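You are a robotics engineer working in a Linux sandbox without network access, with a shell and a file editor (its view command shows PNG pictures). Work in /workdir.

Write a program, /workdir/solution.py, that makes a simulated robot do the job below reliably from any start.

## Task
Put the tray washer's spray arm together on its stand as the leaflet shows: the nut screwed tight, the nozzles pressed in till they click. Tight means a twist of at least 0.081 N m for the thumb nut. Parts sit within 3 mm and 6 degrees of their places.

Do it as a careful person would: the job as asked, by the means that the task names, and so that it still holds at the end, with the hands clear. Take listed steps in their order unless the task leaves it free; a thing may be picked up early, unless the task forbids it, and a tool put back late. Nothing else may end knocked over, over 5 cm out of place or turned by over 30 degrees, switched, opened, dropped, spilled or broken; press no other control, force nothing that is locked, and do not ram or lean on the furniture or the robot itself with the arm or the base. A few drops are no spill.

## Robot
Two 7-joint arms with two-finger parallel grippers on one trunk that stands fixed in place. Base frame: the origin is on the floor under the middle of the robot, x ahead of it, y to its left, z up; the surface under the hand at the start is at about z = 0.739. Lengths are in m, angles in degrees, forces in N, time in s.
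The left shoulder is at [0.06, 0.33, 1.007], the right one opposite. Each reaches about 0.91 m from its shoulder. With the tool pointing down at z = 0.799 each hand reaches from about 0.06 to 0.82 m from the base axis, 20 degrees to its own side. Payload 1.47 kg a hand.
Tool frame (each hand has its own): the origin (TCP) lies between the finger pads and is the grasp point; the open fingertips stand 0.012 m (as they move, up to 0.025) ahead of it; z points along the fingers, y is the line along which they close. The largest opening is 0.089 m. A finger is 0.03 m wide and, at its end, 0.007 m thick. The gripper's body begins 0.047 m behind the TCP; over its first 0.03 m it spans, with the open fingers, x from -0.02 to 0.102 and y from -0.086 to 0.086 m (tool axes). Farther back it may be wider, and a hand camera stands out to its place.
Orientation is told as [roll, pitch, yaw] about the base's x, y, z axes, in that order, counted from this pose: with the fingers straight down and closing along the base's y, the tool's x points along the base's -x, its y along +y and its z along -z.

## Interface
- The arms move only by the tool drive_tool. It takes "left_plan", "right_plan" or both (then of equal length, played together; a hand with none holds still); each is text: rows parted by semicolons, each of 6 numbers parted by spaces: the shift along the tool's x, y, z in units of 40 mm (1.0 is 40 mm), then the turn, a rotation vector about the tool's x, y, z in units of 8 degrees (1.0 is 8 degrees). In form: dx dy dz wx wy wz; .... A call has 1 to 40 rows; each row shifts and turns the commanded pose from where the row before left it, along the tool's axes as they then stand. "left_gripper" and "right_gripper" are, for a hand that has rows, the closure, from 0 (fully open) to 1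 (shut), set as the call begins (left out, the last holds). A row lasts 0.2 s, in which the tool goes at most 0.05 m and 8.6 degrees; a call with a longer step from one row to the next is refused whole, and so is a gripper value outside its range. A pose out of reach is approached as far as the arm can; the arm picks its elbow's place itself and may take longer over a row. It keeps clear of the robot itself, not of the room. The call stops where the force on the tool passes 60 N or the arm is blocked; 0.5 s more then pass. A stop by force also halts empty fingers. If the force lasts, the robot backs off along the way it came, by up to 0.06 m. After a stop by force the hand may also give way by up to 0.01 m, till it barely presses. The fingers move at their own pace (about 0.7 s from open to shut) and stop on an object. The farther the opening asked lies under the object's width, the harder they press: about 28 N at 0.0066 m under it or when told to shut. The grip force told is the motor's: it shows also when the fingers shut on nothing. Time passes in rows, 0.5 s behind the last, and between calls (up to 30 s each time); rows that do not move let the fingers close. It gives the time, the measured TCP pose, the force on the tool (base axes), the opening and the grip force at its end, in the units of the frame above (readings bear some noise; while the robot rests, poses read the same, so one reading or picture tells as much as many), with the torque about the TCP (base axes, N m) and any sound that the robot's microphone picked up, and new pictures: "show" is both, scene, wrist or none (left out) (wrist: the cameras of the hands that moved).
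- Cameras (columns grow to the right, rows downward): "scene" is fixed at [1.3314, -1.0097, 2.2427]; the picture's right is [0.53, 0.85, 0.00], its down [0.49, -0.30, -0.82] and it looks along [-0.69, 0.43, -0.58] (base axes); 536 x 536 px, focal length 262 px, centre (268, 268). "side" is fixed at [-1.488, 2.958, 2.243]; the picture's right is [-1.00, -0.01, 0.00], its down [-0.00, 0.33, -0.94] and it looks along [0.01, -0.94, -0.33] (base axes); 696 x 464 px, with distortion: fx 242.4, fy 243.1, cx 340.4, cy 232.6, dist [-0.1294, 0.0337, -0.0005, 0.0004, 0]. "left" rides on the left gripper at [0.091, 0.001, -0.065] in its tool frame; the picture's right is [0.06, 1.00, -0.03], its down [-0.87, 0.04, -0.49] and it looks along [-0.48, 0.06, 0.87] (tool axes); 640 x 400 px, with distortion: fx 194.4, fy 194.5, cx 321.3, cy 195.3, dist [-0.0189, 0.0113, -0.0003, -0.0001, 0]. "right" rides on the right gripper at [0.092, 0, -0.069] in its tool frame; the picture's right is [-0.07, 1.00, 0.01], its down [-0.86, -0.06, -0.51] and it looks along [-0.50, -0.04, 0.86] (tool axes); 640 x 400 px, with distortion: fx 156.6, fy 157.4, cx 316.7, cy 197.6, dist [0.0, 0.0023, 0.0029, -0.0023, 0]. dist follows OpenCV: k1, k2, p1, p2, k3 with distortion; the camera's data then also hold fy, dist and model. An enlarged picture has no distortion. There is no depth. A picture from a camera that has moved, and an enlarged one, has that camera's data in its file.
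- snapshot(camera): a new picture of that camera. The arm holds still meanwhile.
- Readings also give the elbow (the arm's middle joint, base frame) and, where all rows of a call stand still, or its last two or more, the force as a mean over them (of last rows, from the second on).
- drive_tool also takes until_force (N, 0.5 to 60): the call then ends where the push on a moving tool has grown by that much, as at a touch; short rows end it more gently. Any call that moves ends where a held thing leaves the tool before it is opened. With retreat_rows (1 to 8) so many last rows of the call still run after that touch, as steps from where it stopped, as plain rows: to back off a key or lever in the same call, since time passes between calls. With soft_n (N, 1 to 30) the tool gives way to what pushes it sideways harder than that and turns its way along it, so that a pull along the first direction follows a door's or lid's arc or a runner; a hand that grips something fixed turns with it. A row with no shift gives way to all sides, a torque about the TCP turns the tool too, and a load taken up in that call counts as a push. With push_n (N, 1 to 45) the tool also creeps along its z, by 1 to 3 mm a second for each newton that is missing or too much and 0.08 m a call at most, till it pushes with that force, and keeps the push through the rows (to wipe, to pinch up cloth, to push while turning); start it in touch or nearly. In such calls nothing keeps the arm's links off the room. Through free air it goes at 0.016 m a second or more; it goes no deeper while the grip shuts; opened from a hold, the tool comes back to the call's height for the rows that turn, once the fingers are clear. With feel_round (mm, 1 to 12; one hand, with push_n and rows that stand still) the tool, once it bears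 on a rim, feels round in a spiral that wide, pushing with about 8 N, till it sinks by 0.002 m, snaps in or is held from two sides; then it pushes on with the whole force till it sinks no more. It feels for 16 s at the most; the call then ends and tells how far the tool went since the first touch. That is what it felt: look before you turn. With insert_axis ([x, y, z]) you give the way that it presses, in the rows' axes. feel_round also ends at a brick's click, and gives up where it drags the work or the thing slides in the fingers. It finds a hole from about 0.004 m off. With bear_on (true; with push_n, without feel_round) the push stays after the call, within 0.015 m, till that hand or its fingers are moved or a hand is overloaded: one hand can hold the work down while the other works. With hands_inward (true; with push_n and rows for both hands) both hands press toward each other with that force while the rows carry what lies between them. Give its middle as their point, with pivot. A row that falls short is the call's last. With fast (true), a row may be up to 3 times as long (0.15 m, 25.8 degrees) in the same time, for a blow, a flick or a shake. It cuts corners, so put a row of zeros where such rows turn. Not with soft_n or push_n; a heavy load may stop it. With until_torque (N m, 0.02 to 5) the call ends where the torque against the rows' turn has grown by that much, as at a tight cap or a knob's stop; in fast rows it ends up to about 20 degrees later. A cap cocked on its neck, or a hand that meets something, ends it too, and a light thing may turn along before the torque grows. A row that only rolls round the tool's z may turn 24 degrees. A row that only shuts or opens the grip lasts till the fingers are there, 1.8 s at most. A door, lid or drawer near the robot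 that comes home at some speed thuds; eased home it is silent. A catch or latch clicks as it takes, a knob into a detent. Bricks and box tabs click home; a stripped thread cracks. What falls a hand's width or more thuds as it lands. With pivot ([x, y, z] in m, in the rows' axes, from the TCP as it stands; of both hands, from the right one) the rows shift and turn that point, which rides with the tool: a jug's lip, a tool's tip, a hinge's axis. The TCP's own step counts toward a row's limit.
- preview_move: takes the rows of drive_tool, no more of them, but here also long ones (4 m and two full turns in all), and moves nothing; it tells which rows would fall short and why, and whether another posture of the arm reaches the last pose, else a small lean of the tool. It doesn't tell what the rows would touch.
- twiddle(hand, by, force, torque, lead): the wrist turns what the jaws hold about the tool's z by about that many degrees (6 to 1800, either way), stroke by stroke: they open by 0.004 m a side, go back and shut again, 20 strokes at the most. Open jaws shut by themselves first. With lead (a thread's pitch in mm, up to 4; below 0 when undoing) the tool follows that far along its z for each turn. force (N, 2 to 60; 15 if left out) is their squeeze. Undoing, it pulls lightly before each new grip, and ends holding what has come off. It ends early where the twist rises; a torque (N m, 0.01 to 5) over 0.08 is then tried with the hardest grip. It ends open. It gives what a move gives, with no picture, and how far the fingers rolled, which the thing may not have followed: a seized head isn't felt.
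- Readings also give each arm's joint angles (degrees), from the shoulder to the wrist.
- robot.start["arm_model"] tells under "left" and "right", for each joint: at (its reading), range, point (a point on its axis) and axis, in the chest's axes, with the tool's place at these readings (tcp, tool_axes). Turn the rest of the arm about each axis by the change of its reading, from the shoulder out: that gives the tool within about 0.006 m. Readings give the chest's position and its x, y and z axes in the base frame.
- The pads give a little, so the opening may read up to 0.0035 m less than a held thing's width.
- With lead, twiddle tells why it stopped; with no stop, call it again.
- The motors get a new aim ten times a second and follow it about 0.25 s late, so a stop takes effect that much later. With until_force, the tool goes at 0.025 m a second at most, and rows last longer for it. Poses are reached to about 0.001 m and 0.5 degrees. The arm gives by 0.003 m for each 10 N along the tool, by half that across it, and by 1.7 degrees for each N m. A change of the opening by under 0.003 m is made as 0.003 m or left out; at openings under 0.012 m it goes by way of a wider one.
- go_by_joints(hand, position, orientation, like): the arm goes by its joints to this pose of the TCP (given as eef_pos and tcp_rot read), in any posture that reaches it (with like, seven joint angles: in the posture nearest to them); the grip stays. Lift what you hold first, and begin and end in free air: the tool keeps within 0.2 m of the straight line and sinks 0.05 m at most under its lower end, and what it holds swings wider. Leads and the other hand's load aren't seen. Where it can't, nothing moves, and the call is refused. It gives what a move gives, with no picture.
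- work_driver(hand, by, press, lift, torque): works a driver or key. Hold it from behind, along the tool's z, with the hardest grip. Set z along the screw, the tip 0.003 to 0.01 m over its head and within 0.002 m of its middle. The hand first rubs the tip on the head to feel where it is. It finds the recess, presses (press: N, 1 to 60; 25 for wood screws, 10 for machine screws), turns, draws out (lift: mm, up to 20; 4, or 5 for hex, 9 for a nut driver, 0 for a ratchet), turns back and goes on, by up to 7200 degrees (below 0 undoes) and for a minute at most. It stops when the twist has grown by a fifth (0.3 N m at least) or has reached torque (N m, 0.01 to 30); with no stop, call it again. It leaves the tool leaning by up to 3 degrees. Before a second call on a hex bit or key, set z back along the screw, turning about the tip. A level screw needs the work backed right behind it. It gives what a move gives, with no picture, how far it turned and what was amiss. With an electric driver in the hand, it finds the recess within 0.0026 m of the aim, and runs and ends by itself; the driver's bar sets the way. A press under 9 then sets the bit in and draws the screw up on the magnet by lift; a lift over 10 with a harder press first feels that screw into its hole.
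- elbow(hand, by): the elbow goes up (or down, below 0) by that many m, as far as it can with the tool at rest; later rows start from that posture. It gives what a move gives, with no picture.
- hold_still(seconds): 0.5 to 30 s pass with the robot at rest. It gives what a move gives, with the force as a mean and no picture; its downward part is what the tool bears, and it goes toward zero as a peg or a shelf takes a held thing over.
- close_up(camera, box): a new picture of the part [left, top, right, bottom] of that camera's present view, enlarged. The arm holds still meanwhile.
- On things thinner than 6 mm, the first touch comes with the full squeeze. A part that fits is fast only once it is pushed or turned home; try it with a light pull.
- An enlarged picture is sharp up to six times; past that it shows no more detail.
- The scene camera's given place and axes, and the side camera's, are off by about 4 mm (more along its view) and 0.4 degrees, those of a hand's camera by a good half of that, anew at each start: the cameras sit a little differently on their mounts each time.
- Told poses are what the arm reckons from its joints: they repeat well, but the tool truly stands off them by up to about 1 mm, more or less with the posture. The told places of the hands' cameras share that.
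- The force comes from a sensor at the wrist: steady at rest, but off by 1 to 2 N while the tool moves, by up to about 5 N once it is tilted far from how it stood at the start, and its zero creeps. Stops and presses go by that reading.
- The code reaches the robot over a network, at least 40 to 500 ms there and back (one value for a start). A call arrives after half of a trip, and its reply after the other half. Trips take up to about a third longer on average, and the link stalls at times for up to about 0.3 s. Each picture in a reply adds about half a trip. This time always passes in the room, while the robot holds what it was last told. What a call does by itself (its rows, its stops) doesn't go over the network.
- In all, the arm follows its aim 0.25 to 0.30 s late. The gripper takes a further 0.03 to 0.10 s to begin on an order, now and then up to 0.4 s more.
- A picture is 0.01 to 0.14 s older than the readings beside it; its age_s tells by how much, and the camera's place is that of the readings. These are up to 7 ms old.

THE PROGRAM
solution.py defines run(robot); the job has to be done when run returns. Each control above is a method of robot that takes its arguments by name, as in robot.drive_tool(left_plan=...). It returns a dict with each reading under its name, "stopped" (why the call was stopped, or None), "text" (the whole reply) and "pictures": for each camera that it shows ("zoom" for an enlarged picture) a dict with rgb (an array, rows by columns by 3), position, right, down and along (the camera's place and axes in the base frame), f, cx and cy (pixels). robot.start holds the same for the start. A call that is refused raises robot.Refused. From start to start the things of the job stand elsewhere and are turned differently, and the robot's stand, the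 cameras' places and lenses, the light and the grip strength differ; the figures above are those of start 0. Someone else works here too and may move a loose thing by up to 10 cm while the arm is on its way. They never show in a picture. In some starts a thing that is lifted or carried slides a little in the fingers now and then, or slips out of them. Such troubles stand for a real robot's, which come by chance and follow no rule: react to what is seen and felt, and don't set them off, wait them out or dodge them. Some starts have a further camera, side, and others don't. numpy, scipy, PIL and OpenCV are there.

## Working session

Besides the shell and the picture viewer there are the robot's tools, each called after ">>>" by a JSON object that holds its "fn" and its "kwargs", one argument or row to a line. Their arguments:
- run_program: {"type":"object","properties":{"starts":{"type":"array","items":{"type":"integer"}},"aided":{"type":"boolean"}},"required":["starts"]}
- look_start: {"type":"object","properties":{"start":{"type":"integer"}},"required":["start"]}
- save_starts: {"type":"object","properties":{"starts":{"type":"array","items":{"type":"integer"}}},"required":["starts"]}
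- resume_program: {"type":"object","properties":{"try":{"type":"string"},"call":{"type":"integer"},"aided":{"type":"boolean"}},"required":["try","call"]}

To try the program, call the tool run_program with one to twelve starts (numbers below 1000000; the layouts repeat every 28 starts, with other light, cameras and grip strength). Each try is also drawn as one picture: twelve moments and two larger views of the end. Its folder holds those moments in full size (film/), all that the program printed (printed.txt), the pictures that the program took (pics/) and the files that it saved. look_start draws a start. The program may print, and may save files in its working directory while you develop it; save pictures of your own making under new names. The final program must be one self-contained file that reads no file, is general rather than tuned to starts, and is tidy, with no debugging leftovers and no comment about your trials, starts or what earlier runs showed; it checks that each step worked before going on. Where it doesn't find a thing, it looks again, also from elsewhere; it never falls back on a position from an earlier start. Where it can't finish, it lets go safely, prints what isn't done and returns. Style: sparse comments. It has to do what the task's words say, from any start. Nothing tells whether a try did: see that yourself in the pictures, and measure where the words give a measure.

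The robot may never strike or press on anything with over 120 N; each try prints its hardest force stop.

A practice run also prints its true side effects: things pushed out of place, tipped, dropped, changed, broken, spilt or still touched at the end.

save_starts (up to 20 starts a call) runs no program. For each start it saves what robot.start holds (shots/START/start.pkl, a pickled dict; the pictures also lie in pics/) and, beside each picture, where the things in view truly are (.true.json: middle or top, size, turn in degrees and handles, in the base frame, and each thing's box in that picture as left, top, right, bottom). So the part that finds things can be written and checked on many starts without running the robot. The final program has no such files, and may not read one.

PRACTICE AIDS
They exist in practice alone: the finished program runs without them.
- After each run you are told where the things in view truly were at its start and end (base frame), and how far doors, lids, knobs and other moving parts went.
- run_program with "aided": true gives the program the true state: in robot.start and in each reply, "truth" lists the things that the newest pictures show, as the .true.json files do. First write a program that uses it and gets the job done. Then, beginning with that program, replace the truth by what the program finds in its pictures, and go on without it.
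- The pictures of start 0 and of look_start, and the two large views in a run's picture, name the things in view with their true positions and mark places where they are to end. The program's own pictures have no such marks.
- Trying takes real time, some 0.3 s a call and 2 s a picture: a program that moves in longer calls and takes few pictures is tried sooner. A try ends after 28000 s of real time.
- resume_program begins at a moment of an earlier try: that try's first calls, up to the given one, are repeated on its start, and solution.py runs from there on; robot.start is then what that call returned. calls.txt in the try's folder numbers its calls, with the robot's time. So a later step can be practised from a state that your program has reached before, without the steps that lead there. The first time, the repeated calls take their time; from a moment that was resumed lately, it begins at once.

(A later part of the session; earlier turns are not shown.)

```bash
cd /workdir && cat src/a_geom.py src/c_view.py src/d_fit.py src/f_find.py
```

```text
"""Assembles the tray washer's spray arm on its stand as the leaflet shows."""
import copy
import itertools
from contextlib import suppress
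from functools import partial

import cv2
import numpy as np
from scipy import ndimage
from scipy.spatial.distance import cdist
from scipy.spatial.transform import Rotation

HANDS = ("left", "right")
SIDE = {"left": 1, "right": -1}
UP = np.array([0.0, 0.0, 1.0])
TOOL_DOWN = np.diag([-1.0, 1.0, -1.0])


class Trouble(Exception):
    """A step did not work out."""


class Missing(Trouble):
    """A part is nowhere to be seen."""


# ---------------------------------------------------------------- geometry

def unit(v):
    v = np.asarray(v, float)
    return v / np.maximum(np.linalg.norm(v, axis=-1, keepdims=True), 1e-12)


def norm(v):
    return float(np.linalg.norm(v))


def wrap(angle, period=360.0):
    return (angle + period / 2) % period - period / 2


def heading(degrees):
    a = np.radians(degrees)
    return np.array([np.cos(a), np.sin(a), 0.0])


def bearing(v):
    return float(np.degrees(np.arctan2(v[1], v[0])))


def at_height(p, z):
    return np.array([p[0], p[1], z], float)


def rot(vector):
    return cv2.Rodrigues(np.asarray(vector, float))[0]


def rot_vector(matrix):
    return Rotation.from_matrix(matrix).as_rotvec()


def turn(axis, degrees):
    return rot(unit(axis) * np.radians(degrees))


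def angle_between(a, b):
    return float(np.degrees(np.arccos(np.clip(unit(a) @ unit(b), -1, 1))))


def tool_axes(yaw, lean=0.0, side=0.0):
    """Fingers down and the camera looking toward yaw; lean swings the tips that way, side to its left."""
    return turn(UP, yaw) @ turn([1, 0, 0], side) @ turn([0, -1, 0], lean) @ TOOL_DOWN


def tool_yaw(pose):
    return bearing(np.cross(pose[1][:, 1], UP))


def between(a, b, step, degrees):
    """Evenly spaced poses after pose a, up to pose b."""
    w = rot_vector(a[1].T @ b[1])
    n = int(max(1, np.ceil(norm(b[0] - a[0]) / step), np.ceil(np.degrees(norm(w)) / degrees)))
    return [(a[0] + (b[0] - a[0]) * i / n, a[1] @ rot(w * i / n)) for i in range(1, n + 1)]


def raised(pose, by):
    return pose[0] + UP * by, pose[1]


def cheapest(options, extra):
    """The (total cost, option) that is least among (cost, option) pairs once extra(option) is added."""
    best = (np.inf, None)
    for cost, option in sorted(options, key=lambda pair: pair[0]):
        if cost >= best[0]:
            break
        best = min(best, (cost + extra(option), option), key=lambda pair: pair[0])
    return best


def grid(*axes):
    return np.stack(np.meshgrid(*axes, indexing="ij"), -1).reshape(-1, len(axes))


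def tip_length(width):
    """How far the fingertips stand ahead of the TCP at this opening."""
    return float(np.interp(width, [0, 0.02, 0.035, 0.053, 0.07, 0.089], [0.025, 0.025, 0.0245, 0.0225, 0.0185, 0.012]))




# ---------------------------------------------------------------- pictures

HUES = {"red": (-3, 24), "yellow": (48, 13), "green": (118, 42), "blue": (214, 22)}


def ramp(value, low, high):
    return np.clip((value - low) / (high - low), 0, 1)


class Colours:
    """Lightness, hue and saturation of log colours, against the plain background among the samples."""

    def __init__(self, tone, samples):
        tint = samples - samples.mean(1, keepdims=True)
        plain = samples[np.argsort(np.abs(tint - np.median(tint, 0)).sum(1))[:int(0.85 * len(samples))]]
        plain = plain[np.argsort(plain.mean(1))[int(0.45 * len(plain)):int(0.85 * len(plain))]]
        r, g, b = np.moveaxis(tone - np.median(plain, 0), -1, 0)
        warm, lime = r - (g + b) / 2, (g - b) * 0.866
        self.light = (r + g + b) / 3
        self.hue = np.degrees(np.arctan2(lime, warm))
        self.saturation = np.hypot(warm, lime)

    def like(self, name):
        if name == "black":
            return ramp(-self.light, 0.25, 0.55) * ramp(self.saturation, 0.34, 0.24)
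        if name == "stand":
            return ramp(-self.light, 0.15, 0.35) * ramp(self.saturation * np.cos(np.radians(self.hue - 216)), 0.04, 0.1) \
                * ramp(self.saturation, 0.55, 0.4)
        hue, spread = HUES[name]
        return ramp(self.saturation, *((0.15, 0.3) if name == "green" else (0.26, 0.42))) \
            * ramp(np.abs(wrap(self.hue - hue)), 1.3 * spread, 0.7 * spread)


class Camera:
    def __init__(self, picture):
        self.height, self.width = np.shape(picture["rgb"])[:2]
        self.origin = np.array(picture["position"], float)
        self.axes = np.array([picture["right"], picture["down"], picture["along"]], float)
        self.f = np.array([picture["f"], picture.get("fy", picture["f"])], float)
        self.centre = np.array([picture["cx"], picture["cy"]], float) - 0.5
        self.dist = np.array(picture.get("dist", np.zeros(5)), float)

    def carried(self, old, new):
        camera, R = copy.copy(self), new[1] @ old[1].T
        camera.origin, camera.axes = new[0] + R @ (self.origin - old[0]), self.axes @ R.T
        return camera

    def distort(self, xy):
        if not self.dist.any():
            return xy
        k1, k2, p1, p2, k3 = self.dist
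        x, y = xy[..., 0], xy[..., 1]
        r2 = np.minimum(x * x + y * y, 7.0)
        gain = 1 + r2 * (k1 + r2 * (k2 + r2 * k3))
        return np.stack([x * gain + 2 * p1 * x * y + p2 * (r2 + 2 * x * x),
                         y * gain + p1 * (r2 + 2 * y * y) + 2 * p2 * x * y], -1)

    def project(self, points):
        c = (np.asarray(points) - self.origin) @ self.axes.T
        pixels = self.distort(c[..., :2] / np.maximum(c[..., 2:], 1e-3)) * self.f + self.centre
        ahead = np.hypot(c[..., 0], c[..., 1]) < 3.5 * c[..., 2]
        return np.where(ahead[..., None], pixels, -1e4)

    def frames(self, points, border=4):
        pixels = self.project(points)
        return ((pixels > border) & (pixels < np.array([self.width, self.height]) - border)).all(-1)


class View(Camera):
    """A hand's picture; open is 1 where nothing is known to block the view."""

    def __init__(self, picture, pose, opening):
        super().__init__(picture)
        self.pose, self.opening = pose, opening
        self.image = cv2.GaussianBlur(np.asarray(picture["rgb"], np.float32) + 12, (0, 0), 0.8)
        self.tone = np.log(self.image)
        self.open = np.ones((self.height, self.width), np.float32)
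        self.mask_gripper()
        self.colours = Colours(self.tone, self.tone[::4, ::4][self.open[::4, ::4] >= self.open[::4, ::4].mean()])

    @staticmethod
    def sample(image, pixels):
        pixels = np.asarray(pixels, np.float32)
        flat = pixels.reshape(-1, 2)
        padded = np.vstack([flat, np.zeros((1024 - len(flat) % 1024, 2), np.float32)]).reshape(-1, 1024, 2)
        values = cv2.remap(np.asarray(image, np.float32), padded, None, cv2.INTER_LINEAR)
        return values.reshape((-1,) + image.shape[2:])[:len(flat)].reshape(pixels.shape[:-1] + image.shape[2:])

    def shows(self, points):
        return self.sample(self.open, self.project(points)) > 0.99

    def hull(self, points):
        mask = np.zeros((self.height, self.width), np.uint8)
        pixels = self.project(points).reshape(-1, 2)
        pixels = pixels[pixels[:, 0] > -9e3]
        if len(pixels) > 2:
            cv2.fillConvexPoly(mask, cv2.convexHull(np.round(pixels).astype(np.int32)), 1)
        return mask > 0

    def without(self, *bodies):
        view = copy.copy(self)
        for points in bodies:
            view.open = view.open * ~self.hull(points)
        return view

    def mask_gripper(self):
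        (p, R), w, tip = self.pose, self.opening / 2, tip_length(self.opening)
        body = self.hull(p + grid([-0.02, 0.05], np.linspace(-0.045, 0.045, 9), [-0.062, -0.054]) @ R.T)
        self.open[np.maximum.accumulate(body, 0)] = 0
        for s in (-1, 1):
            for box in (grid([-0.016, 0.016], s * np.array([w, w + 0.009]), [tip + 0.001, -0.03]),
                        grid([-0.016, 0.016], s * np.array([w, w + 0.015]), [tip - 0.017, -0.03]),
                        grid([-0.02, 0.02], s * np.linspace(w, w + 0.04, 5), [tip - 0.04, -0.06])):
                self.open[self.hull(p + box @ R.T)] = 0


# ---------------------------------------------------------------- fitting outlines to pictures

def edge_profiles(view, outline, x, reach, samples):
    """Edge strength across each visible point of an outline, and how each parameter shifts that point."""
    points, tangents, visible = outline(x, view)
    pixels = view.project(points)
    along = unit(view.project(points + 1e-4 * tangents) - pixels)
    across = along[:, ::-1] * [1, -1]
    shifts = np.stack([((view.project(outline(x + 0.01 * d, view)[0]) - pixels) * across).sum(1) * 100
                       for d in np.diag(reach)], 1)
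    span = np.linalg.norm(shifts, axis=1) * 1.3 + 4
    keep = visible & view.shows(points) & (span < 400)
    pixels, along, across, shifts, span = (a[keep] for a in (pixels, along, across, shifts, span))
    line = pixels[:, None] + across[:, None] * (span[:, None] * np.linspace(-1, 1, samples))[..., None]
    usual = np.exp(view.sample(view.tone, line).mean(1, keepdims=True)) + 5
    slope, askew = (np.linalg.norm((view.sample(view.image, line + d) - view.sample(view.image, line - d)) / usual, axis=2)
                    for d in (across[:, None], along[:, None]))
    strength = np.maximum(slope - askew, 0) * (view.sample(view.open, line) > 0.99)
    nearby = ndimage.maximum_filter1d(strength, samples // 3, axis=1)
    return strength / (nearby + 0.08), shifts / span[:, None] * (samples // 2)


def fit(views, outline, start, reach, rounds=(1, 0.4, 0.15), samples=121):
    """The parameters within reach of start that lay the outline on the pictures' edges, and how well (0 to 1)."""
    def places(trials):
        return np.clip(np.rint(trials @ shifts.T).astype(int) + samples // 2, 0, samples - 1)

    x, random, quality = np.array(start, float), np.random.default_rng(0), 0.0
    offsets = np.arange(samples) - samples // 2
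    for share in rounds:
        step = np.array(reach, float) * share
        strength, shifts = (np.vstack(a) for a in zip(*[edge_profiles(v, outline, x, step, samples) for v in views]))
        if len(strength) < 12:
            return x, 0.0
        best, rows = np.zeros(len(x)), np.arange(len(strength))
        for spread, blur, count in ((1, 4, 1500), (0.4, 2.5, 500), (0.15, 1.5, 300)):
            trials = np.vstack([best, best + spread * random.uniform(-1, 1, (count, len(x)))])
            smooth = ndimage.gaussian_filter1d(strength, blur, axis=1)
            best = trials[smooth[rows, places(trials)].mean(1).argmax()]
        for width in (6, 6, 5, 5, 4, 4):
            pull = smooth * np.exp(-0.5 * ((offsets - (shifts @ best)[:, None]) / (2 * width)) ** 2)
            miss = offsets[pull.argmax(1)] - shifts @ best
            weighted = shifts.T * pull.max(1) / (1 + (2 * miss / width) ** 2)
            best = best + np.linalg.solve(weighted @ shifts + 20 * np.eye(len(x)), weighted @ miss)
        x, quality = x + best * step, float(smooth[rows, places(best)].mean())
    return x, quality


def lines(ends, count):
    """Points and directions along straight edges, each given by its two ends."""
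    ends = np.asarray(ends, float)
    a, d = ends[:, :1], ends[:, 1:] - ends[:, :1]
    points = a + d * ((np.arange(count) + 0.5) / count)[:, None]
    return points.reshape(-1, 3), np.repeat(unit(d[:, 0]), count, 0)


# ---------------------------------------------------------------- searching the table

class Area:
    """A level grid onto which pictures are laid, so that what lies at that height agrees between them."""

    def __init__(self, centre=(0.65, 0.0), half=(0.42, 0.68), cell=0.003):
        xs, ys = (np.arange(c - h, c + h, cell) for c, h in zip(centre, np.broadcast_to(half, 2)))
        self.cell = cell
        self.points = grid(xs, ys, [0.0]).reshape(len(xs), len(ys), 3)

    def layers(self, views, z, image_of):
        """Each view's image on the grid, with the weight that it deserves there."""
        for view in views:
            points = self.points + UP * z
            pixels = view.project(points)
            distance = np.linalg.norm(points - view.origin, axis=-1)
            steep = ramp((view.origin[2] - z) / distance, 0.3, 0.75)
            weight = (view.sample(view.open, pixels) > 0.99) * steep * (0.5 / np.maximum(distance, 0.3))
            yield view.sample(image_of(view), pixels), weight.astype(np.float32)

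    def blend(self, views, z, image_of, treat=lambda layer: layer):
        total, weights = 0.0, 0.08
        for layer, weight in self.layers(views, z, image_of):
            total, weights = total + treat(layer) * weight, weights + weight
        return total / weights

    def disc(self, radius, hole=-1.0):
        n = int(radius / self.cell)
        r = np.hypot(*np.mgrid[-n:n + 1, -n:n + 1]) * self.cell
        return ((r <= radius) & (r > hole)).astype(np.uint8)

    def mean(self, layer, radius, hole=-1.0):
        kernel = self.disc(radius, hole).astype(np.float32)
        return cv2.filter2D(layer, -1, kernel / kernel.sum())

    def shifted(self, layer, offset):
        return np.roll(layer, [-int(round(d / self.cell)) for d in offset[:2]], (0, 1))

    def peaks(self, score, least, apart):
        """The best places, best first, as (score, point)."""
        score, found = score.copy(), []
        while score.max() > least and len(found) < 8:
            point = self.points[np.unravel_index(score.argmax(), score.shape)]
            found.append((float(score.max()), point))
            score[np.linalg.norm(self.points - point, axis=-1) < apart] = least
        return found


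def spot_stands(views, table):
    area = Area(cell=0.005)
    slate = area.blend(views, table + 0.01, lambda view: view.colours.like("stand"))
    score = area.mean(slate, 0.08, 0.04) - area.mean(slate, 0.115, 0.095)
    return [(s, at_height(p, table)) for s, p in area.peaks(score, 0.3, 0.12)]


def spot_parts(views, area, name, z):
    """Blobs of that part's colour and size whose middle is at height z."""
    radius = WIDTH[KIND[name]] * MM / 2

    def small(layer):
        return layer - cv2.morphologyEx(layer, cv2.MORPH_OPEN, area.disc(radius + 0.009))

    blobs = area.blend(views, z, lambda view: view.colours.like(name), small)
    score = area.mean(blobs, radius) - 1.5 * area.mean(blobs, radius + 0.018, radius + 0.011)
    return [(s, at_height(p, z)) for s, p in area.peaks(score, 0.2, 0.025)]


def spot_bar(views, area, z, scale):
    """The best row of seven dark holes at height z, as (score, middle, yaw)."""
    def holes(layer):
        core = cv2.GaussianBlur(layer, (0, 0), 0.002 / area.cell)
        around = np.sort([area.shifted(core, heading(a) * 0.011) for a in range(0, 360, 45)], 0)
        return ramp(around[1] - core, 0.01, 0.15)

    found = area.blend(views, z, lambda view: view.colours.light,
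                       lambda layer: cv2.dilate(holes(layer), area.disc(0.0035)))
    found = cv2.GaussianBlur(found, (0, 0), 1.0)
    best = (0.0, None, None)
    for yaw in np.arange(0, 180, 1.5):
        way = heading(yaw) * MM * scale
        row = [area.shifted(found, way * x) for x in SOCKETS]
        gaps = sum(area.shifted(found, way * x) for x in range(-120, 121, 48))
        score = (sum(row) + found - gaps + 2 * sum(np.minimum(row[i], row[5 - i]) for i in range(3))) / 13
        if score.max() > best[0]:
            best = (float(score.max()), at_height(area.points[np.unravel_index(score.argmax(), score.shape)], z), yaw)
    return best


def spot_clutter(views, table):
    """Points that fill the tall coloured things on the table."""
    cell, heights = 0.02, np.arange(0.045, 0.2, 0.02)
    points = Area(half=(0.46, 0.7), cell=cell).points[:, :, None] + UP * (table + heights)[:, None]
    seen, filled = 0, 0
    for view in views:
        vivid = cv2.morphologyEx((view.colours.saturation > 0.38).astype(np.float32), cv2.MORPH_CLOSE, np.ones((7, 7)))
        shown = view.shows(points)
        seen, filled = seen + shown, filled + (shown & (view.sample(vivid, view.project(points)) > 0.5))
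    solid = (seen >= 3) & (filled >= 0.85 * seen)
    labels, count = ndimage.label(solid)
    grounded = [i for i in range(1, count + 1) if (labels[:, :, 0] == i).sum() >= 5]
    solid = np.maximum.accumulate(np.isin(labels, grounded)[:, :, ::-1], 2)[:, :, ::-1]
    shell = solid & ~ndimage.binary_erosion(solid)
    return np.vstack([points[shell], points[:, :, 0][solid[:, :, 0]] - UP * 0.025])
```

```bash
cd /workdir && cat dev/trace.py dev/rs.py dev/e1.py dev/ed.py dev/lg.sh dev/pz.py dev/lib.py && ls runs | tail -20
```

```text
# dev trace
import time as _time, traceback as _tb, pickle as _pk
_log = open('log.txt', 'w'); _depth = [0]; _J = []; _truth = {}; _n = [0]; _shots = []
_NM = {'yellow': 'yellow bearing ring', 'black': 'black bearing ring', 'green': 'thumb nut', 'red': 'red nozzle', 'blue': 'blue nozzle', 'bar': 'spray arm', 'stand': 'spindle stand'}
def _f(v, k=1000, d=1): return '[' + ' '.join('%g' % round(float(x) * k, d) for x in v) + ']'
def _show(o):
    if isinstance(o, Part):
        s = f'<{o.name} {_f(o.middle)} y{bearing(o.axes[:,0]):.1f} t{angle_between(o.axes[:,2],UP):.1f}'
        ts = _truth.get(_NM[o.name])
        if ts:
            t = min(ts, key=lambda t: norm(o.middle - t['centre']))
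            if norm(o.middle - t['centre']) < .012: s += f" err{_f(o.middle - t['centre'])} tt{t.get('tilt')}"
        return s + '>'
    if isinstance(o, Hand): return o.name
    if isinstance(o, Nudge): return f'{o.hand.name} {o.along} {o.degrees} {o.leans} -> {_show(o.bar_at(1)) if o.bar else 0}'
    if isinstance(o, tuple) and len(o) == 2 and isinstance(o[1], np.ndarray) and o[1].shape == (3, 3):
        y = tool_yaw(o); return f'({_f(o[0])} y{y:.0f} l{np.degrees(np.arctan2(o[1][:,2]@heading(y),-o[1][2,2])):.0f})'
    if isinstance(o, (list, tuple)): return '(' + ', '.join(map(_show, o[:7])) + ')' if len(o) < 3 or isinstance(o[0],(str,list,Hand)) else f'({len(o)})'
    if isinstance(o, (float, np.floating)): return '%.3g' % o
    if isinstance(o, np.ndarray): return _f(o, 1, 4) if o.size < 5 and o.ndim == 1 else '.'
    if isinstance(o, (str, int, bool, np.integer, np.bool_)) or o is None: return str(o)
    return '.'
def _w(*a): print(' ' * _depth[0] + ' '.join(map(str, a)), file=_log, flush=True)
_states = {}
def _plain(o):
    if isinstance(o, (Part, Leaflet)): return (type(o).__name__, dict(vars(o)))
    return [_plain(x) for x in o] if isinstance(o, list) else o
def _state():
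    J = _J[0]
    _states[_n[0]] = dict({k: _plain(getattr(J, k)) for k in 'stand leaflet clutter holder loose mounted vacated mistaken table scale'.split()},
        state={k: v for k, v in J.rig.state.items() if k not in ('pictures', 'truth')}, held=[_plain(h.held) for h in J.hands], mounts=[vars(h.mount) for h in J.hands])
def _wrap(owner, name, short=False):
    fn = owner[name] if isinstance(owner, dict) else getattr(owner, name, None)
    if fn is None: return
    def g(*a, **k):
        args = ' '.join(_show(x) for x in a[1:])
        if not short: _w('>', name, args)
        _depth[0] += 1; t0 = _time.process_time()
        try: r = fn(*a, **k)
        except Exception as e:
            _depth[0] -= 1
            if not getattr(e, 'told', 0): _w('!!', name, repr(e)); e.told = 1; print('#%d'%_n[0], e); _state()
            raise
        _depth[0] -= 1; dt = _time.process_time() - t0
        if r is not None or short: _w('=', name, _show(r), '(cpu %.0f)' % dt if dt > 3 else '')
        return r
    if isinstance(owner, dict): owner[name] = g
    else: setattr(owner, name, g)
_call = Rig.call
def _traced(self, control, **k):
    _n[0] += 1
    try: r = _call(self, control, **k)
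    except Trouble as e: _w('REFUSED', e, {a: np.round(v, 3).tolist() for a, v in k.items() if isinstance(v, list)}, self.state[k.get('hand', 'left') + '_joint angles']); raise
    if r.get('pictures'):
        _truth.clear()
        for t in r.get('truth') or []: _truth.setdefault(t['name'], []).append(t)
    h = k.get('hand') or k.get('camera') or ('left' if 'left_plan' in k else 'right'); S = self.state
    opt = ' '.join(f'{a.replace(h+"_","")}={_show(v)}' for a, v in k.items() if a not in ('hand', 'camera', 'position', 'orientation', 'like', 'box') and 'plan' not in a)
    extra = ' | '.join(l.replace(' (right hand)','').replace(' (left hand)','')[:130] for l in r['text'].split('\n') if not l.startswith(('left_', 'right_', 'chest', 'time_s', 'head', 'truth', 'left joints', 'right joints')) and not r.get('pictures'))
    if r.get('pictures'): _w(f'#{_n[0]} {control} {h[0]}')
    else: _w(f"#{_n[0]} t{S['time_s']:.0f} {control[:5]} {h[0]} {opt} p{_f(S[h+'_eef_pos'])} r{_f(S[h+'_tcp_rot'],1,0)} F{_f(S[h+'_contact_force'],1)} w{S[h+'_width']*1e3:.1f} T{S[h+'_ft_torque'][2]}", extra)
    return r
Rig.call = _traced
_view = Hand.view
def _keep(self, picture):
    v = _view(self, picture)
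    _shots.append(dict(n=_n[0], hand=self.name, pose=v.pose, opening=v.opening, truth=dict(_truth), table=_J[0].table, scale=_J[0].scale,
                       pic={**{a: b for a, b in picture.items() if a != 'rgb'}, 'position': v.origin, 'right': v.axes[0], 'down': v.axes[1], 'along': v.axes[2]}, fits=[]))
    return v
Hand.view = _keep
_fit_part = fit_part
def fit_part(*a, **k):
    p, q = _fit_part(*a, **k); _shots[-1]['fits'].append((p.name, p.foot, p.scale, p.axes, q))
    if len(_shots[-1]['fits']) < 5: _w('fit', _show(p), 'q%.2f' % q, 's%.4f' % p.scale if k.get('growth') else '')
    return p, q
_init = Bench.__init__
def _init2(self, robot): _init(self, robot); _J.append(self)
Bench.__init__ = _init2
_skip = {'over', 'travel', 'plan_touch', 'other', 'obstacles', 'unblocked', 'lying_at', 'yaws', 'bar', 'entry', 'spindle_seat', 'park', 'bring', 'best_pose', 'choose_setting', 'choose_grasp', 'assemble', 'socket_seat', 'on_stand', 'misgiving', 'in_sight', 'steps', 'persist', 'note_stand', 'note_bar', 'centred', 'sight_stand', 'let_go', 'sight', 'bar_seats'}
for _c in (Bench, Fetcher, Job):
    for _m, _v in list(vars(_c).items()):
        if callable(_v) and not _m.startswith('_') and _m not in _skip: _wrap(_c, _m)
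_run = run
def run(robot):
    try: _run(robot)
    except Exception: _w(_tb.format_exc(-3,False)[-700:]); print('EXC', _tb.format_exc().strip().split('\n')[-1])
    _w('mount', [_f(h.mount_error * [1e3, 1e3, 1e3, 1], 1, 2) for h in _J[0].hands])
    _pk.dump(_states, open('states.pkl', 'wb')); _pk.dump(_shots, open('shots.pkl', 'wb'))

import pickle as _pk
np.set_printoptions(precision=1,suppress=True)
def job(robot,n,stand,scale):
    class R: start=_pk.load(open(f'/workdir/shots/{n}/start.pkl','rb'))
    J=Job(R); J.rig.robot=robot; J.rig.state.update(robot.start); J.scale=scale; J.stand=Part('stand',stand,scale); J.table=stand[2]
    call=J.rig.call
    def c(control,**k):
        r=call(control,**k); h='left' if 'left_plan' in k else 'right'; S=J.rig.state
        if control=='drive_tool' and J.verbose==1: print('%.1f:%.0f%s%s'%(S[h+'_eef_pos'][2]*1e3,S[h+'_contact_force'][2],'*' if r.get('heard') else '','!' if r['stopped'] else ''),end=' ')
        if control=='drive_tool' and J.verbose==2: print('t%.1f'%S['time_s'],np.array(S[h+'_eef_pos'])*1e3,S[h+'_tcp_rot'],S[h+'_contact_force'],r.get('heard') or '',(r['stopped'] or '')[:60])
        return r
    J.rig.call=c; J.verbose=1
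    return J
def tr(robot,hand):
    o=robot.snapshot(camera=hand.name); print()
    for t in o['truth']:
        if t['name'] in('spray arm',) or 'nozzle' in t['name'] and norm((np.array(t['centre'])-hand.pose[0])[:2])<.03: print(t['name'],t['centre'],t['yaw'],t['tilt'])
def run(robot):
    J=job(robot,4,[.653,0,.748],1.0); J.verbose=0; h=J.hands[0]
    p0,R=h.pose; c=np.array([.6163,-.0309,.8625]); out=heading(220.1); ac=np.cross(UP,out)
    for o,t in ((0,0),(-1.5,0),(1.5,0),(-2.2,0),(2.2,0),(-3,0),(3,0),(-3.8,0),(3.8,0),(0,0),(0,2),(0,-.7),(0,2.7)):
        aim=c+out*o*MM+ac*t*MM; h.settle((aim,R),.0005); h.shift(-UP*.016,.003,until_force=3)
        def s(): d=(h.pose[0]-c)*1e3; return '%.1f %.1f z%.1f F%.0f,%.0f'%(d@out,d@ac,d[2],h.force@out,h.force[2])
        while h.force[2]<3: h.drive(h.rows([(at_height(aim,h.pose[0][2]-.002),R)]))
        a=s(); h.worry(np.zeros(6)); print(o,t,'|',a,'|',s()); h.shift(UP*.014,.004)
    tr(robot,h)
def sub(f,a,b):
    f=_p(f); s=open(f).read(); assert s.count(a)==1,(f,a,s.count(a)); open(f,'w').write(s.replace(a,b))
def between(f,a,b,new):
    f=_p(f); s=open(f).read(); i=s.index(a); j=s.index(b,i+1) if b else len(s); open(f,'w').write(s[:i]+new+s[j:])
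def _p(f):
    import glob
    return glob.glob('/workdir/src/'+f+'_*.py')[0] if len(f)==1 else f
#!/bin/sh
# lg.sh RUN from to [width]
awk -v a=$2 -v b=$3 'match($0,/^ *#[0-9]+/){n=substr($1,2)+0} n>=a && n<=b' /workdir/runs/$1/log.txt | sed -e 's/^ *//' -e 's/ t[0-9]* drive / /' -e 's/stopped in row \([0-9]*\): \(.\{20\}\).*/stop\1 \2/' -e 's/ y0.0 t0.0//' -e 's/stops so far[^|]*//' | cut -c1-${4:-170}
import re,sys
for run in sys.argv[1:]:
    t=open(f'/workdir/runs/{run}/log.txt').read()
    for blk in t.split('> press_in')[1:]:
        c=re.findall(r'= confirm <\w+ \[(\S+) (\S+)',blk)
        for b in blk.split('> press ')[1:]:
            head=blk.split('\n')[0][:-5]+(' from(%.0f,%.0f)'%tuple(map(float,c[-1])) if c else '')
            b=b.split('= press')[0]; out=[];fm=0
            for m in re.finditer(r'#(\d+).* p\[\S+ \S+ (\S+)\] r\[(.*?)\] F\[\S+ \S+ (\S+)\] w(\S+)(.*)',b):
                f=float(m[4])
                if f<fm-3.5 and 'snap' not in m[6]: break
                fm=max(f,fm)
                if not out: z0=float(m[2]); head+=f' #{m[1]} z{z0} r[{m[3]}] w{m[5]}'
                out.append(f"{z0-float(m[2]):.1f}:{f:.0f}"+('*' if 'snap' in m[6] else ''))
                if 'snap' in m[6]: break
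            print(run[4:],head,' '.join(out[1:]))
import glob,pickle,re,sys,time
for _f in sorted(glob.glob('/workdir/src/*.py')): exec(compile(open(_f).read(),_f,'exec'))
from PIL import Image
np.set_printoptions(precision=4,suppress=True,linewidth=160)
def tool_of(read,h):
    return np.array(read[h+'_eef_pos']),Rotation.from_euler('xyz',read[h+'_tcp_rot'],degrees=True).as_matrix()@TOOL_DOWN,read[h+'_width']
SURV={int(re.search(r'start(\d+)',f).group(1)):f for f in sorted(glob.glob('/workdir/runs/01[34]*/survey.pkl'))}
def survey(n):
    D=pickle.load(open(SURV[n],'rb')); V={}
    for p in D['pics']:
        if p['cam'] in('scene','side'): continue
        h=p['cam'] if p['cam']!='zoom' else p['tag'][4:]
        t=tool_of(p['read'],h); v=View(p['pic'],t[:2],t[2]); v.rgb=np.float32(p['pic']['rgb']); v.hand=h; v.read=p['read']; V[(p['tag'] if p['cam']!='zoom' else p['tag'][:4])+h[0].upper()]=v
    T={}
    for t in D['truth']: T.setdefault(t['name'],[]).append(t)
    return V,T,D
def mont(ims,cols,name='/workdir/pics/a.png',scale=1):
    ims=[Image.fromarray(np.clip(i,0,255).astype(np.uint8)) for i in ims]
    ims=[i.resize((int(i.width*scale),int(i.height*scale)),Image.LANCZOS) for i in ims]
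    w=max(i.width for i in ims);h=max(i.height for i in ims)
    M=Image.new('RGB',(w*cols,h*((len(ims)+cols-1)//cols)))
    for k,i in enumerate(ims): M.paste(i,(k%cols*w,k//cols*h))
    M.save(name)
def label(im,t):
    im=np.ascontiguousarray(np.clip(im,0,255).astype(np.uint8)); cv2.putText(im,str(t),(3,16),0,0.55,(255,0,255),2); return im
import json
def load(f,shift=(0,0,0)):
    c=json.load(open(f+'.json')); c['rgb']=np.array(Image.open(f+'.png').convert('RGB'))
    v=View(c,(np.array([0,0,9.]),np.eye(3)),0.089); v.rgb=np.float32(c['rgb']); return v
def draw(v,*outs,gain=1.3,k=1):
    im=np.ascontiguousarray(np.clip(v.rgb*gain,0,255).astype(np.uint8)); im=cv2.resize(im,None,fx=k,fy=k)
    for o in outs:
        if isinstance(o,Part): o=o.outline(v)
        for u in v.project(o[0])[np.broadcast_to(o[2],len(o[0]))]:
            if abs(u).max()<2000: cv2.circle(im,tuple(np.round(((u+.5)*k-.5)*16).astype(int)),20,(255,0,255),-1,cv2.LINE_AA,4)
    return im
CAL=sorted(glob.glob('/workdir/runs/01[56]*/calib.pkl'))
def calib(f):
    D=pickle.load(open(f,'rb')); out=[]
    for p in D['pics']:
        v=View(p['pic'],p['pose'],p['opening']); v.rgb=np.float32(p['pic']['rgb']); v.tag=p['tag']; v.hand=p['hand']; v.pic=p['pic']
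        if 'truth' in p:
            t=p['truth']; v.part=Part(v.tag,at_height(t['centre'],t['foot_top_z'][0]),D['s'],turn(UP,t['yaw']))
        out.append(v)
    return out
def snap(v,o,rng=5):
    P,Tn,vis=o; px=v.project(P); al=unit(v.project(P+1e-4*Tn)-px); ac=al[:,::-1]*[1,-1]
    t=np.linspace(-rng,rng,8*rng+1); line=px[:,None]+ac[:,None]*t[None,:,None]
    g=np.linalg.norm(sum(v.sample(v.tone,line+ac[:,None]+al[:,None]*k)-v.sample(v.tone,line-ac[:,None]+al[:,None]*k) for k in(-2,0,2)),axis=2)/3
    i=g.argmax(1); ok=vis&v.shows(P)&(g.max(1)>.06)&(i>0)&(i<len(t)-1)&v.frames(P,rng+4)
    return np.where(ok)[0],line[np.arange(len(i)),i][ok],ac[ok]
def shots(run):
    d=glob.glob('/workdir/runs/'+run)[0]; out={}
    fs=sorted(f for f in glob.glob(d+'/pics/*.png') if '/000_' not in f); S=pickle.load(open(d+'/shots.pkl','rb'))
    for s,f in zip(S,fs): s['file']=f; out[s['n']]=s
    return out
def shot(s):
    rgb=np.array(Image.open(s['file']).convert('RGB')); v=View({**s['pic'],'rgb':rgb},s['pose'],s['opening']); v.rgb=np.float32(rgb); v.s=s
    v.fits=[Part(*f[:4]) for f in s['fits']]; return v
def state(run,n=None):
    D=pickle.load(open(f'/workdir/runs/{run}/states.pkl','rb')); D=D[n or min(D)]
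    def obj(o):
        if isinstance(o,tuple) and o[0] in('Part','Leaflet'): x=object.__new__(globals()[o[0]]); vars(x).update(o[1]); return x
        return [obj(x) for x in o] if isinstance(o,list) else o
    class R: start=pickle.load(open('/workdir/shots/0/start.pkl','rb'))
    J=Job(R); J.rig.state.update(D.pop('state'))
    for h,held,m in zip(J.hands,D.pop('held'),D.pop('mounts')): h.held=obj(held); vars(h.mount).update(m); h.arm=Kinematics(J.rig.state['arm_model'][h.name],np.array(J.rig.state['chest position']))
    for k,v in D.items(): setattr(J,k,obj(v))
    return J
def rebuild(run):
    S=shots(run); t=open(f'/workdir/runs/{run}/log.txt').read().split('= survey')[0]; ns=[int(n) for n in re.findall(r'#(\d+) (?:snap|close)',t)]
    vs=[shot(S[n]) for n in ns if S[n]['opening']>.08]
    class R: start=pickle.load(open('/workdir/shots/0/start.pkl','rb'))
    J=Job(R); last=S[max(S)]; f=[f for n in sorted(S)[:14] for f in S[n]['fits']][-1]; J.stand=Part(*f[:4]); J.table=J.stand.foot[2]; J.scale=J.stand.scale
    J.leaflet=Leaflet.spot(vs,J.table); clear=[J.unblocked(v) for v in vs]; J.clutter=spot_clutter(clear,J.table); J.take_stock(clear,Area(),COUNTS); J.views=vs
    return J
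028_start34
029_start34
030_start44
031_start44
032_start44
033_start0
033_start10
033_start12
033_start14
033_start17
033_start27
033_start3
033_start34
033_start4
033_start44
033_start7
033_start8
034_start34
035_start44
036_start4
```

```bash
cd /workdir && python3 dev/pz.py 033_start3 033_start7 033_start8 033_start10 033_start14 033_start4 033_start27 033_start34 033_start44 | cut -c1-230
```

```text
start3  blue -47.7  from(557,-265) #313 z847.4 r[0 10 160] w18.1 0.3:4 0.5:6 1.5:8 4.4:8 5.4:10*
start3  blue 47.7  from(607,-245) #342 z846.1 r[-0 -0 129] w18.1 0.5:4 1.1:7 1.5:9 2.4:11 4.8:11 5.8:14*
start3  blue -95.4  from(519,-171) #377 z845.8 r[0 20 160] w18.1 0.5:4 1.0:6 1.9:8 4.2:8 6.0:10*
start3  blue 95.4  from(570,-152) #405 z841.9 r[-0 -0 144] w18.4 0.5:4 1.4:7 2.3:9 3.8:10 6.2:10*
start3  red -143  from(538,-218) #432 z843.2 r[-0 20 160] w17.7 0.9:6 1.9:8 2.5:10 3.3:12 6.6:13*
start3  red 143  from(589,-198) #462 z841.1 r[0 -0 144] w17.7 1.0:4 1.6:7 2.7:9 3.7:11 6.5:10*
start7  blue -47.7  from(659,242) #202 z842.9 r[0 0 -80] w17.5 0.2:3 0.7:7 1.5:9 3.7:10 3.9:13 4.2:16 4.9:18 7.2:19 9.0:20 11.6:20
start7  blue -47.7  from(659,242) #225 z852.4 r[-0 -0 -80] w0.0 0.5:4 0.7:7 0.9:11 1.1:14 1.2:16 1.4:19 2.1:22 2.1:24 6.4:19*
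start7  blue 47.7  from(679,288) #260 z843.6 r[0 -0 -81] w17.8 0.8:4 1.7:7 2.4:9 4.6:11 4.9:14 5.6:16 7.2:18 9.3:19 12.1:20
start7  blue 47.7  from(679,288) #282 z853.0 r[0 -0 -81] w0.0 0.3:5 0.5:9 0.8:12 0.9:14 1.5:18 2.3:22 2.7:24 2.9:28 6.2:3*
start7  blue -95.4  from(638,196) #311 z842.2 r[0 10 116] w17.8 0.8:5 1.2:7 1.8:10 2.5:12 4.9:12 5.1:16 5.7:17 7.0:18 9.6:19 10.3:20 11.6:23
start7  blue -95.4  from(638,196) #338 z849.8 r[-0 0 -154] w0.0 0.5:5 1.0:8 1.2:12 1.7:14 2.1:17 2.5:20 2.9:23 3.6:26 4.0:29 8.1:24*
start7  blue 95.4  from(708,220) #377 z840.7 r[0 0 -80] w18.5 1.0:5 2.2:8 4.1:9 4.5:11 5.4:15 6.1:18 8.6:18 10.7:18 12.6:20
start7  blue 95.4  from(708,220) #399 z849.8 r[0 0 -80] w0.0 0.5:5 1.1:9 1.3:12 1.9:15 2.6:18 3.3:21 3.7:24 4.0:28 7.6:26*
start7  red -143  from(688,173) #436 z839.3 r[-0 10 129] w17.8 0.7:4 1.8:7 3.5:8 3.9:10 4.7:12 5.4:15 6.0:16 6.6:18 10.5:17*
start7  red 143  from(729,265) #469 z837.0 r[-0 -0 99] w17.8 1.1:6 1.9:8 4.5:10 4.9:12 5.6:15 6.7:17 8.5:19 10.2:20 13.4:21
start7  red 143  from(729,265) #497 z847.0 r[0 0 99] w0.0 1.2:4 1.9:7 2.4:10 2.8:13 3.4:18 4.1:20 5.0:23 8.5:22*
start8  blue -47.7  from(675,234) #220 z858.2 r[-0 0 40] w18.3 0.3:4 1.1:7 1.5:9 2.3:13 4.6:14 4.7:17 5.0:20 5.3:23
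start8  blue -47.7  from(675,234) #242 z867.4 r[0 0 39] w0.0 0.3:4 0.5:8 0.6:10 0.9:13 1.0:16 1.2:19 1.5:23 1.9:25 6.6:20*
start8  blue 47.7  from(646,192) #276 z858.0 r[-0 -0 35] w18.7 0.4:3 1.5:6 2.0:8 2.7:12 4.3:13 4.5:15 5.0:19 5.3:21
start8  blue 47.7  from(646,192) #298 z867.1 r[-0 -0 36] w0.0 0.2:3 0.4:6 0.5:10 0.7:13 0.9:17 0.9:18 1.4:21 1.9:24 3.0:23 6.5:19*
start8  blue -95.4  from(692,161) #335 z855.4 r[-0 -0 37] w18.3 0.9:4 1.7:7 2.4:10 3.0:13 5.3:14 5.4:16 5.8:19 6.1:23
start8  blue -95.4  from(692,161) #357 z864.3 r[0 0 37] w0.0 0.6:4 1.1:8 1.2:10 1.6:14 1.9:17 2.2:20 2.5:22 3.0:25 3.3:28 7.9:24*
start8  blue 95.4  from(749,246) #395 z857.4 r[-0 -12 34] w18.3 0.5:4 1.5:6 2.0:8 2.7:11 3.5:13 5.4:14 5.6:17 6.0:19 6.5:22
start8  blue 95.4  from(749,246) #421 z866.6 r[0 10 140] w0.0 0.4:4 0.7:6 1.1:10 1.5:11 1.8:14 2.1:17 2.5:19 3.0:22 3.3:24 4.0:25 8.0:20*
start8  red -143  from(721,203) #462 z852.6 r[0 1 -146] w18.7 0.9:4 1.8:6 2.8:8 4.0:11 6.2:11 7.2:14 7.6:17 8.0:20
start8  red -143  from(721,203) #491 z861.5 r[0 0 -146] w0.0 0.7:5 1.8:9 2.4:13 3.2:16 3.6:20 4.0:24 4.8:26 5.5:30 6.1:34 6.9:38 7.1:37 9.4:24*
start8  red 143  from(704,277) #531 z854.5 r[-0 10 -176] w17.9 0.8:5 1.8:7 2.2:8 3.2:10 4.0:12 6.0:13 6.5:16 7.1:16 7.6:20 8.0:22 7.8:18
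start8  red 143  from(704,277) #561 z865.3 r[0 20 -176] w0.0 1.0:3 1.5:5 2.0:8 2.4:10 2.7:12 3.3:14 4.0:17 4.3:19 5.1:22 5.8:21 6.1:21 6.3:20
start8  red 143 #601 z865.0 r[-0 20 138] w0.0 0.5:3 1.2:5 2.2:8 2.7:10 3.1:13 3.3:15 3.6:18 4.1:20 4.6:22 5.2:22 9.0:17*
start10  blue -47.7  from(704,126) #218 z841.4 r[0 0 91] w17.6 0.9:4 1.1:6 1.9:9 5.5:7*
start10  blue 47.7  from(701,224) #247 z840.7 r[-0 0 90] w17.6 2.1:6 4.3:6*
start10  blue -95.4  from(753,226) #270 z837.6 r[0 10 107] w17.6 0.3:4 1.8:6 3.6:6*
start10  blue 95.4  from(755,177) #294 z837.0 r[0 0 92] w17.6 0.5:4 1.7:7 4.1:7 5.7:10*
start10  red -143  from(703,175) #325 z844.0 r[0 20 108] w17.6 0.5:5 0.9:7 1.4:9 1.7:12 1.9:14 2.0:17 2.2:18 2.4:22
start10  red -143 #356 z839.1 r[1 20 -177] w17.6 0.6:5 1.5:7 2.2:9 5.9:9*
start10  red 143  from(756,128) #383 z836.7 r[-0 10 -102] w17.3 0.8:4 1.8:7 4.7:6*
start14  blue -47.7  from(677,183) #203 z845.8 r[-0 11 100] w18.4 0.3:4 1.1:7 1.5:9 2.1:12 2.6:14 4.3:15 4.5:16 4.8:20 5.0:23
start14  blue -47.7  from(677,183) #228 z853.0 r[-0 0 -155] w0.0 0.3:4 0.5:9 0.7:13 0.9:15 1.1:19 1.7:23 2.1:27 2.2:30 3.0:28 6.2:4*
start14  blue 47.7  from(724,211) #263 z846.4 r[0 -0 71] w18.0 1.9:3 2.6:7 3.1:8 3.9:11 4.4:13 6.5:13 6.7:16 6.9:20 7.2:23
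start14  blue 47.7  from(724,211) #287 z852.6 r[0 0 -154] w0.0 0.2:3 0.5:7 0.5:11 0.7:14 0.8:16 1.0:20 1.6:23 1.9:26 6.5:20*
start14  blue -95.4  from(775,123) #323 z844.6 r[0 20 104] w18.4 0.6:4 1.4:7 2.0:9 2.7:11 3.1:13 4.9:14 5.1:17 5.4:19 5.8:21 6.1:24
start14  blue -95.4  from(775,123) #349 z849.9 r[-0 0 -166] w0.0 0.5:4 0.9:7 1.2:11 1.4:16 1.8:19 2.3:21 2.7:25 3.1:29 3.8:28 7.4:23*
start14  blue 95.4  from(728,96) #386 z840.8 r[-0 0 87] w18.0 0.3:4 1.6:7 2.2:10 2.7:12 4.7:13 4.9:16 5.2:19 5.6:21
start14  blue 95.4  from(728,96) #408 z850.2 r[-0 0 88] w0.0 0.6:4 1.1:8 1.3:9 1.5:13 1.8:16 2.2:18 2.5:22 2.9:24 3.7:27 8.4:22*
start14  red -143  from(702,140) #447 z842.3 r[0 20 104] w18.4 0.5:4 1.2:6 1.5:9 1.7:10 2.0:13 2.1:15 2.3:17 2.8:20 3.1:23 2.5:19
start14  red -143 #477 z841.3 r[0 20 149] w18.4 0.7:4 1.7:6 2.3:8 3.0:10 3.6:12 5.4:13 5.7:15 6.1:17 6.5:19 6.9:22 6.8:18
start14  red -143 #507 z847.3 r[0 -0 -167] w0.0 0.8:4 1.6:8 2.0:10 2.4:14 3.0:17 3.5:21 4.0:24 4.5:28 5.1:31 5.6:31 6.0:30
start14  red -143 #547 z847.1 r[0 0 147] w0.0 0.9:3 1.7:8 2.0:12 2.5:15 3.1:18 3.4:21 4.0:25 4.5:28 5.2:32 5.6:32 5.6:31
start14  red -143 #587 z847.1 r[0 0 101] w0.0 1.2:4 1.8:8 2.0:12 2.4:15 2.9:18 3.3:21 4.3:26 4.8:28 5.3:32 5.8:32 9.3:27*
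start14  red 143  from(750,167) #629 z837.8 r[0 -0 -125] w18.4 1.1:4 1.8:7 2.6:9 3.3:12 4.5:11 5.7:15 6.1:18 6.6:20 7.1:23
start14  red 143  from(750,167) #659 z847.7 r[-0 0 -126] w0.0 1.0:4 1.4:5 2.1:9 2.4:12 2.7:14 3.0:17 3.5:20 4.4:23 4.8:24 5.8:24 9.6:19*
start4  blue -47.7  from(693,266) #219 z857.0 r[0 0 -140] w18.0 0.5:4 0.7:8 0.6:11 0.7:14 0.8:17 3.2:17 7.4:17
start4  blue -47.7  from(693,266) #239 z864.0 r[0 -0 -140] w0.0 0.3:4 1.2:6 1.6:10 2.0:13 2.2:15 2.3:18 2.4:22 2.5:26 2.4:25 2.4:25
start4  blue -47.7 from(744,250) #284 z861.6 r[0 0 40] w17.7 0.3:5 0.5:8 0.6:10 0.9:14 1.0:18 1.2:20 1.6:22 2.1:25
start4  blue -47.7 from(664,172) #323 z859.9 r[0 1 38] w18.0 0.4:4 1.1:7
start4  blue -47.7 #351 z858.2 r[-0 5 -142] w17.7 2.0:1 3.5:4 3.6:6 3.8:10 3.9:13 3.9:16 4.2:20 5.1:21
start4  blue -47.7 from(567,127) #397 z855.3 r[-0 -0 -142] w17.7 1.4:5 3.5:5 4.2:9 4.8:11 5.9:12 6.3:16 8.9:16*
start4  blue 47.7  from(730,203) #426 z854.4 r[0 0 -143] w18.0 0.8:4 1.2:8 3.4:8 3.8:10 4.4:13 4.7:16 5.2:18 6.1:20 8.3:20 11.0:21
start4  blue 47.7  from(730,203) #450 z860.7 r[0 -0 -143] w0.0 0.4:6 0.7:10 0.8:12 1.3:15 2.5:16*
start27  blue -47.7  from(552,-132) #223 z857.0 r[0 0 88] w17.9 0.4:5 1.2:7 1.9:10 2.3:12 4.6:14 4.8:16 4.9:19 5.4:22
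start27  blue -47.7  from(552,-132) #245 z864.6 r[-0 -0 88] w0.0 0.3:4 0.5:7 0.6:10 0.8:13 0.9:15 1.4:19 1.8:21 2.1:25 6.6:20*
start27  blue 47.7  from(600,-108) #284 z856.9 r[-0 0 84] w18.2 0.5:4 1.7:6 3.5:7 3.9:10 4.8:12 5.3:14 6.1:17 6.5:19 10.7:18*
start27  blue -95.4  from(572,-177) #319 z853.5 r[-0 0 86] w17.9 0.8:5 1.6:7 2.6:9 3.2:12 5.2:13 5.5:16 6.5:19 6.8:21 7.8:23
start27  blue -95.4  from(572,-177) #342 z861.7 r[-0 0 86] w0.0 0.6:4 1.0:8 1.3:10 1.9:13 2.2:16 2.6:19 3.1:21 3.4:24 4.1:28 7.8:22*
start34  blue -47.7  from(664,175) #226 z852.2 r[-0 0 110] w18.0 0.4:3 1.0:6 1.9:9 3.4:10 3.7:14 3.9:15 4.7:20 4.9:21
start34  blue -47.7  from(664,175) #249 z860.6 r[0 0 -160] w0.0 0.3:4 0.6:9 0.7:12 0.9:15 1.1:18 1.3:21 2.1:25 2.4:28 6.5:23*
start34  blue 47.7  from(608,79) #285 z852.1 r[0 -0 -72] w18.0 0.3:4 1.0:8 2.0:11 3.9:12 4.0:14 4.4:18 4.9:23
start34  blue 47.7  from(608,79) #305 z860.9 r[-0 0 -72] w0.0 0.3:5 0.6:8 0.7:12 0.9:15 1.1:18 1.3:22 1.8:25 2.1:27 6.8:22*
start34  blue -95.4  from(662,77) #339 z849.8 r[0 10 -65] w18.4 0.8:4 1.9:6 2.9:9 3.7:12 4.3:14 5.0:17 6.6:18 8.8:20*
start34  blue 95.4  from(663,125) #372 z848.9 r[0 -1 114] w18.4 0.7:3 1.5:7 3.2:9 3.7:12 4.4:14 5.3:18 6.5:19 8.9:21*
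start34  red -143  from(609,130) #408 z848.0 r[0 10 -66] w18.4 0.9:4 1.4:7 2.3:10 4.2:11 4.8:15 5.4:17 6.5:20 6.9:23
start34  red -143  from(609,130) #434 z854.5 r[0 -0 -66] w0.0 0.8:4 1.4:6 1.8:10 2.3:12 2.8:16 3.2:18 3.9:22 4.4:24 4.9:27 8.6:22*
start34  red 143  from(610,178) #476 z846.2 r[0 -0 -82] w18.4 1.0:5 2.1:8 2.6:10 5.2:12 5.9:15 6.6:18 7.6:22
start34  red 143  from(610,178) #502 z855.8 r[-0 0 -82] w0.0 1.1:3 1.6:7 2.4:10 2.9:14 3.4:17 4.0:20 4.5:23 5.3:27 5.8:30 6.6:28 6.8:30
start34  red 143 #543 z855.8 r[0 0 144] w0.0 0.8:4 1.8:7 2.3:11 2.7:14 3.2:18 4.1:22 4.8:24 5.3:28 5.8:32 6.4:35 6.6:35 6.8:35
start34  red 143 #585 z855.4 r[0 -0 -172] w0.0 0.7:4 1.5:7 2.1:11 2.6:14 3.3:18 3.8:20 4.2:24 5.0:27 5.5:31 6.0:31 6.0:30
start34  red 143 #626 z855.6 r[-0 0 99] w0.0 1.1:3 1.5:7 2.0:10 2.9:14 3.4:17 4.1:21 4.6:24 5.2:27 5.9:31 6.6:29 6.6:29
start34  red 143 #668 z857.0 r[-0 -0 -125] w0.0 1.3:2 2.3:6 3.0:9 3.6:12 4.1:16 4.9:19 5.3:22 6.1:26 6.7:29 7.1:32 7.4:31 7.5:32
start34  red 143 #713 z856.3 r[-0 0 10] w0.0 1.0:3 1.8:6 2.8:11 3.2:14 3.9:17 4.4:21 4.7:23 5.6:27 6.0:30 6.7:35 6.7:34 6.8:34
start44  blue -47.7  from(598,-152) #232 z845.8 r[0 20 150] w17.6 0.5:4 1.0:6 1.4:8 2.1:10 2.6:12 4.5:13 4.6:15 4.9:18 6.1:19 8.0:20
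start44  blue -47.7  from(598,-152) #257 z858.1 r[0 20 -150] w0.0 0.0:3 0.5:6 0.6:8 0.8:11 1.0:14 1.1:16 1.4:18 1.6:20 2.7:20 7.3:16*
start44  blue 47.7  from(549,-240) #295 z846.6 r[0 10 117] w18.0 0.6:4 1.0:7 1.9:9 2.3:11 2.8:14 5.0:14 5.2:17 5.5:19 9.6:18 10.6:20
start44  blue 47.7  from(549,-240) #319 z855.3 r[0 10 118] w0.0 0.2:3 0.4:7 0.3:10 0.5:13 0.6:15 1.0:18 1.2:21 1.6:23 2.1:22 2.3:23 2.5:23
start44  blue 47.7 #351 z855.6 r[0 10 164] w0.0 0.3:4 0.6:7 0.8:10 0.9:12 1.0:15 1.2:18 1.5:20 1.8:22 2.9:21 3.1:21 3.2:21
start44  blue 47.7 #382 z853.4 r[0 0 -132] w0.0 0.2:4 0.5:7 0.7:10 0.7:12 0.9:16 1.5:20 1.7:22 1.8:24 2.6:22 3.0:24
start44  blue 47.7 #412 z853.2 r[-0 0 61] w0.0 0.3:4 0.5:7 0.8:10 1.0:13 1.2:15 1.5:18 1.7:22 1.9:24 2.6:24 2.8:24 2.9:23
start44  blue 47.7 #443 z853.1 r[0 0 -88] w0.0 0.3:4 0.5:7 0.4:11 0.6:14 0.7:16 1.2:19 1.5:22 2.0:24 2.5:24 5.9:3*
start44  blue -95.4  from(645,-178) #474 z843.8 r[0 20 -148] w17.6 0.5:5 1.0:6 1.7:8 2.3:10 2.8:12 4.8:13 5.2:16 5.3:17 6.5:19 9.0:20 10.1:20 10.0:18
start44  blue -95.4  from(645,-178) #500 z855.0 r[0 20 -163] w0.0 0.3:5 0.6:7 1.3:10 1.6:11 2.0:13 2.5:16 2.9:18 3.3:20 3.8:22 4.5:21 4.6:21 4.7:22
start44  blue -95.4 #536 z856.1 r[0 30 -115] w0.0 0.4:4 0.9:6 1.6:9 1.9:11 2.1:13 2.4:16 2.7:17 3.1:20 3.5:21 4.9:20 5.3:20 5.8:20
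start44  blue -95.4 #592 z851.5 r[0 30 152] w18.0 0.6:4 0.9:6 1.1:8 1.4:10 1.6:12 1.8:14 2.6:16 2.9:17 3.6:19 3.6:16
start44  blue -95.4 #629 z855.3 r[-0 20 -165] w0.0 0.4:4 0.8:6 1.5:8 1.8:10 2.0:13 2.3:15 2.5:17 2.9:20 3.2:22 3.9:22 4.2:21 4.3:21
start44  blue -95.4 #665 z855.9 r[-0 30 148] w0.0 0.7:5 1.2:8 1.5:9 1.8:11 2.1:14 2.5:16 3.0:18 3.5:20 3.9:23 4.5:23 4.6:22 4.8:23
```

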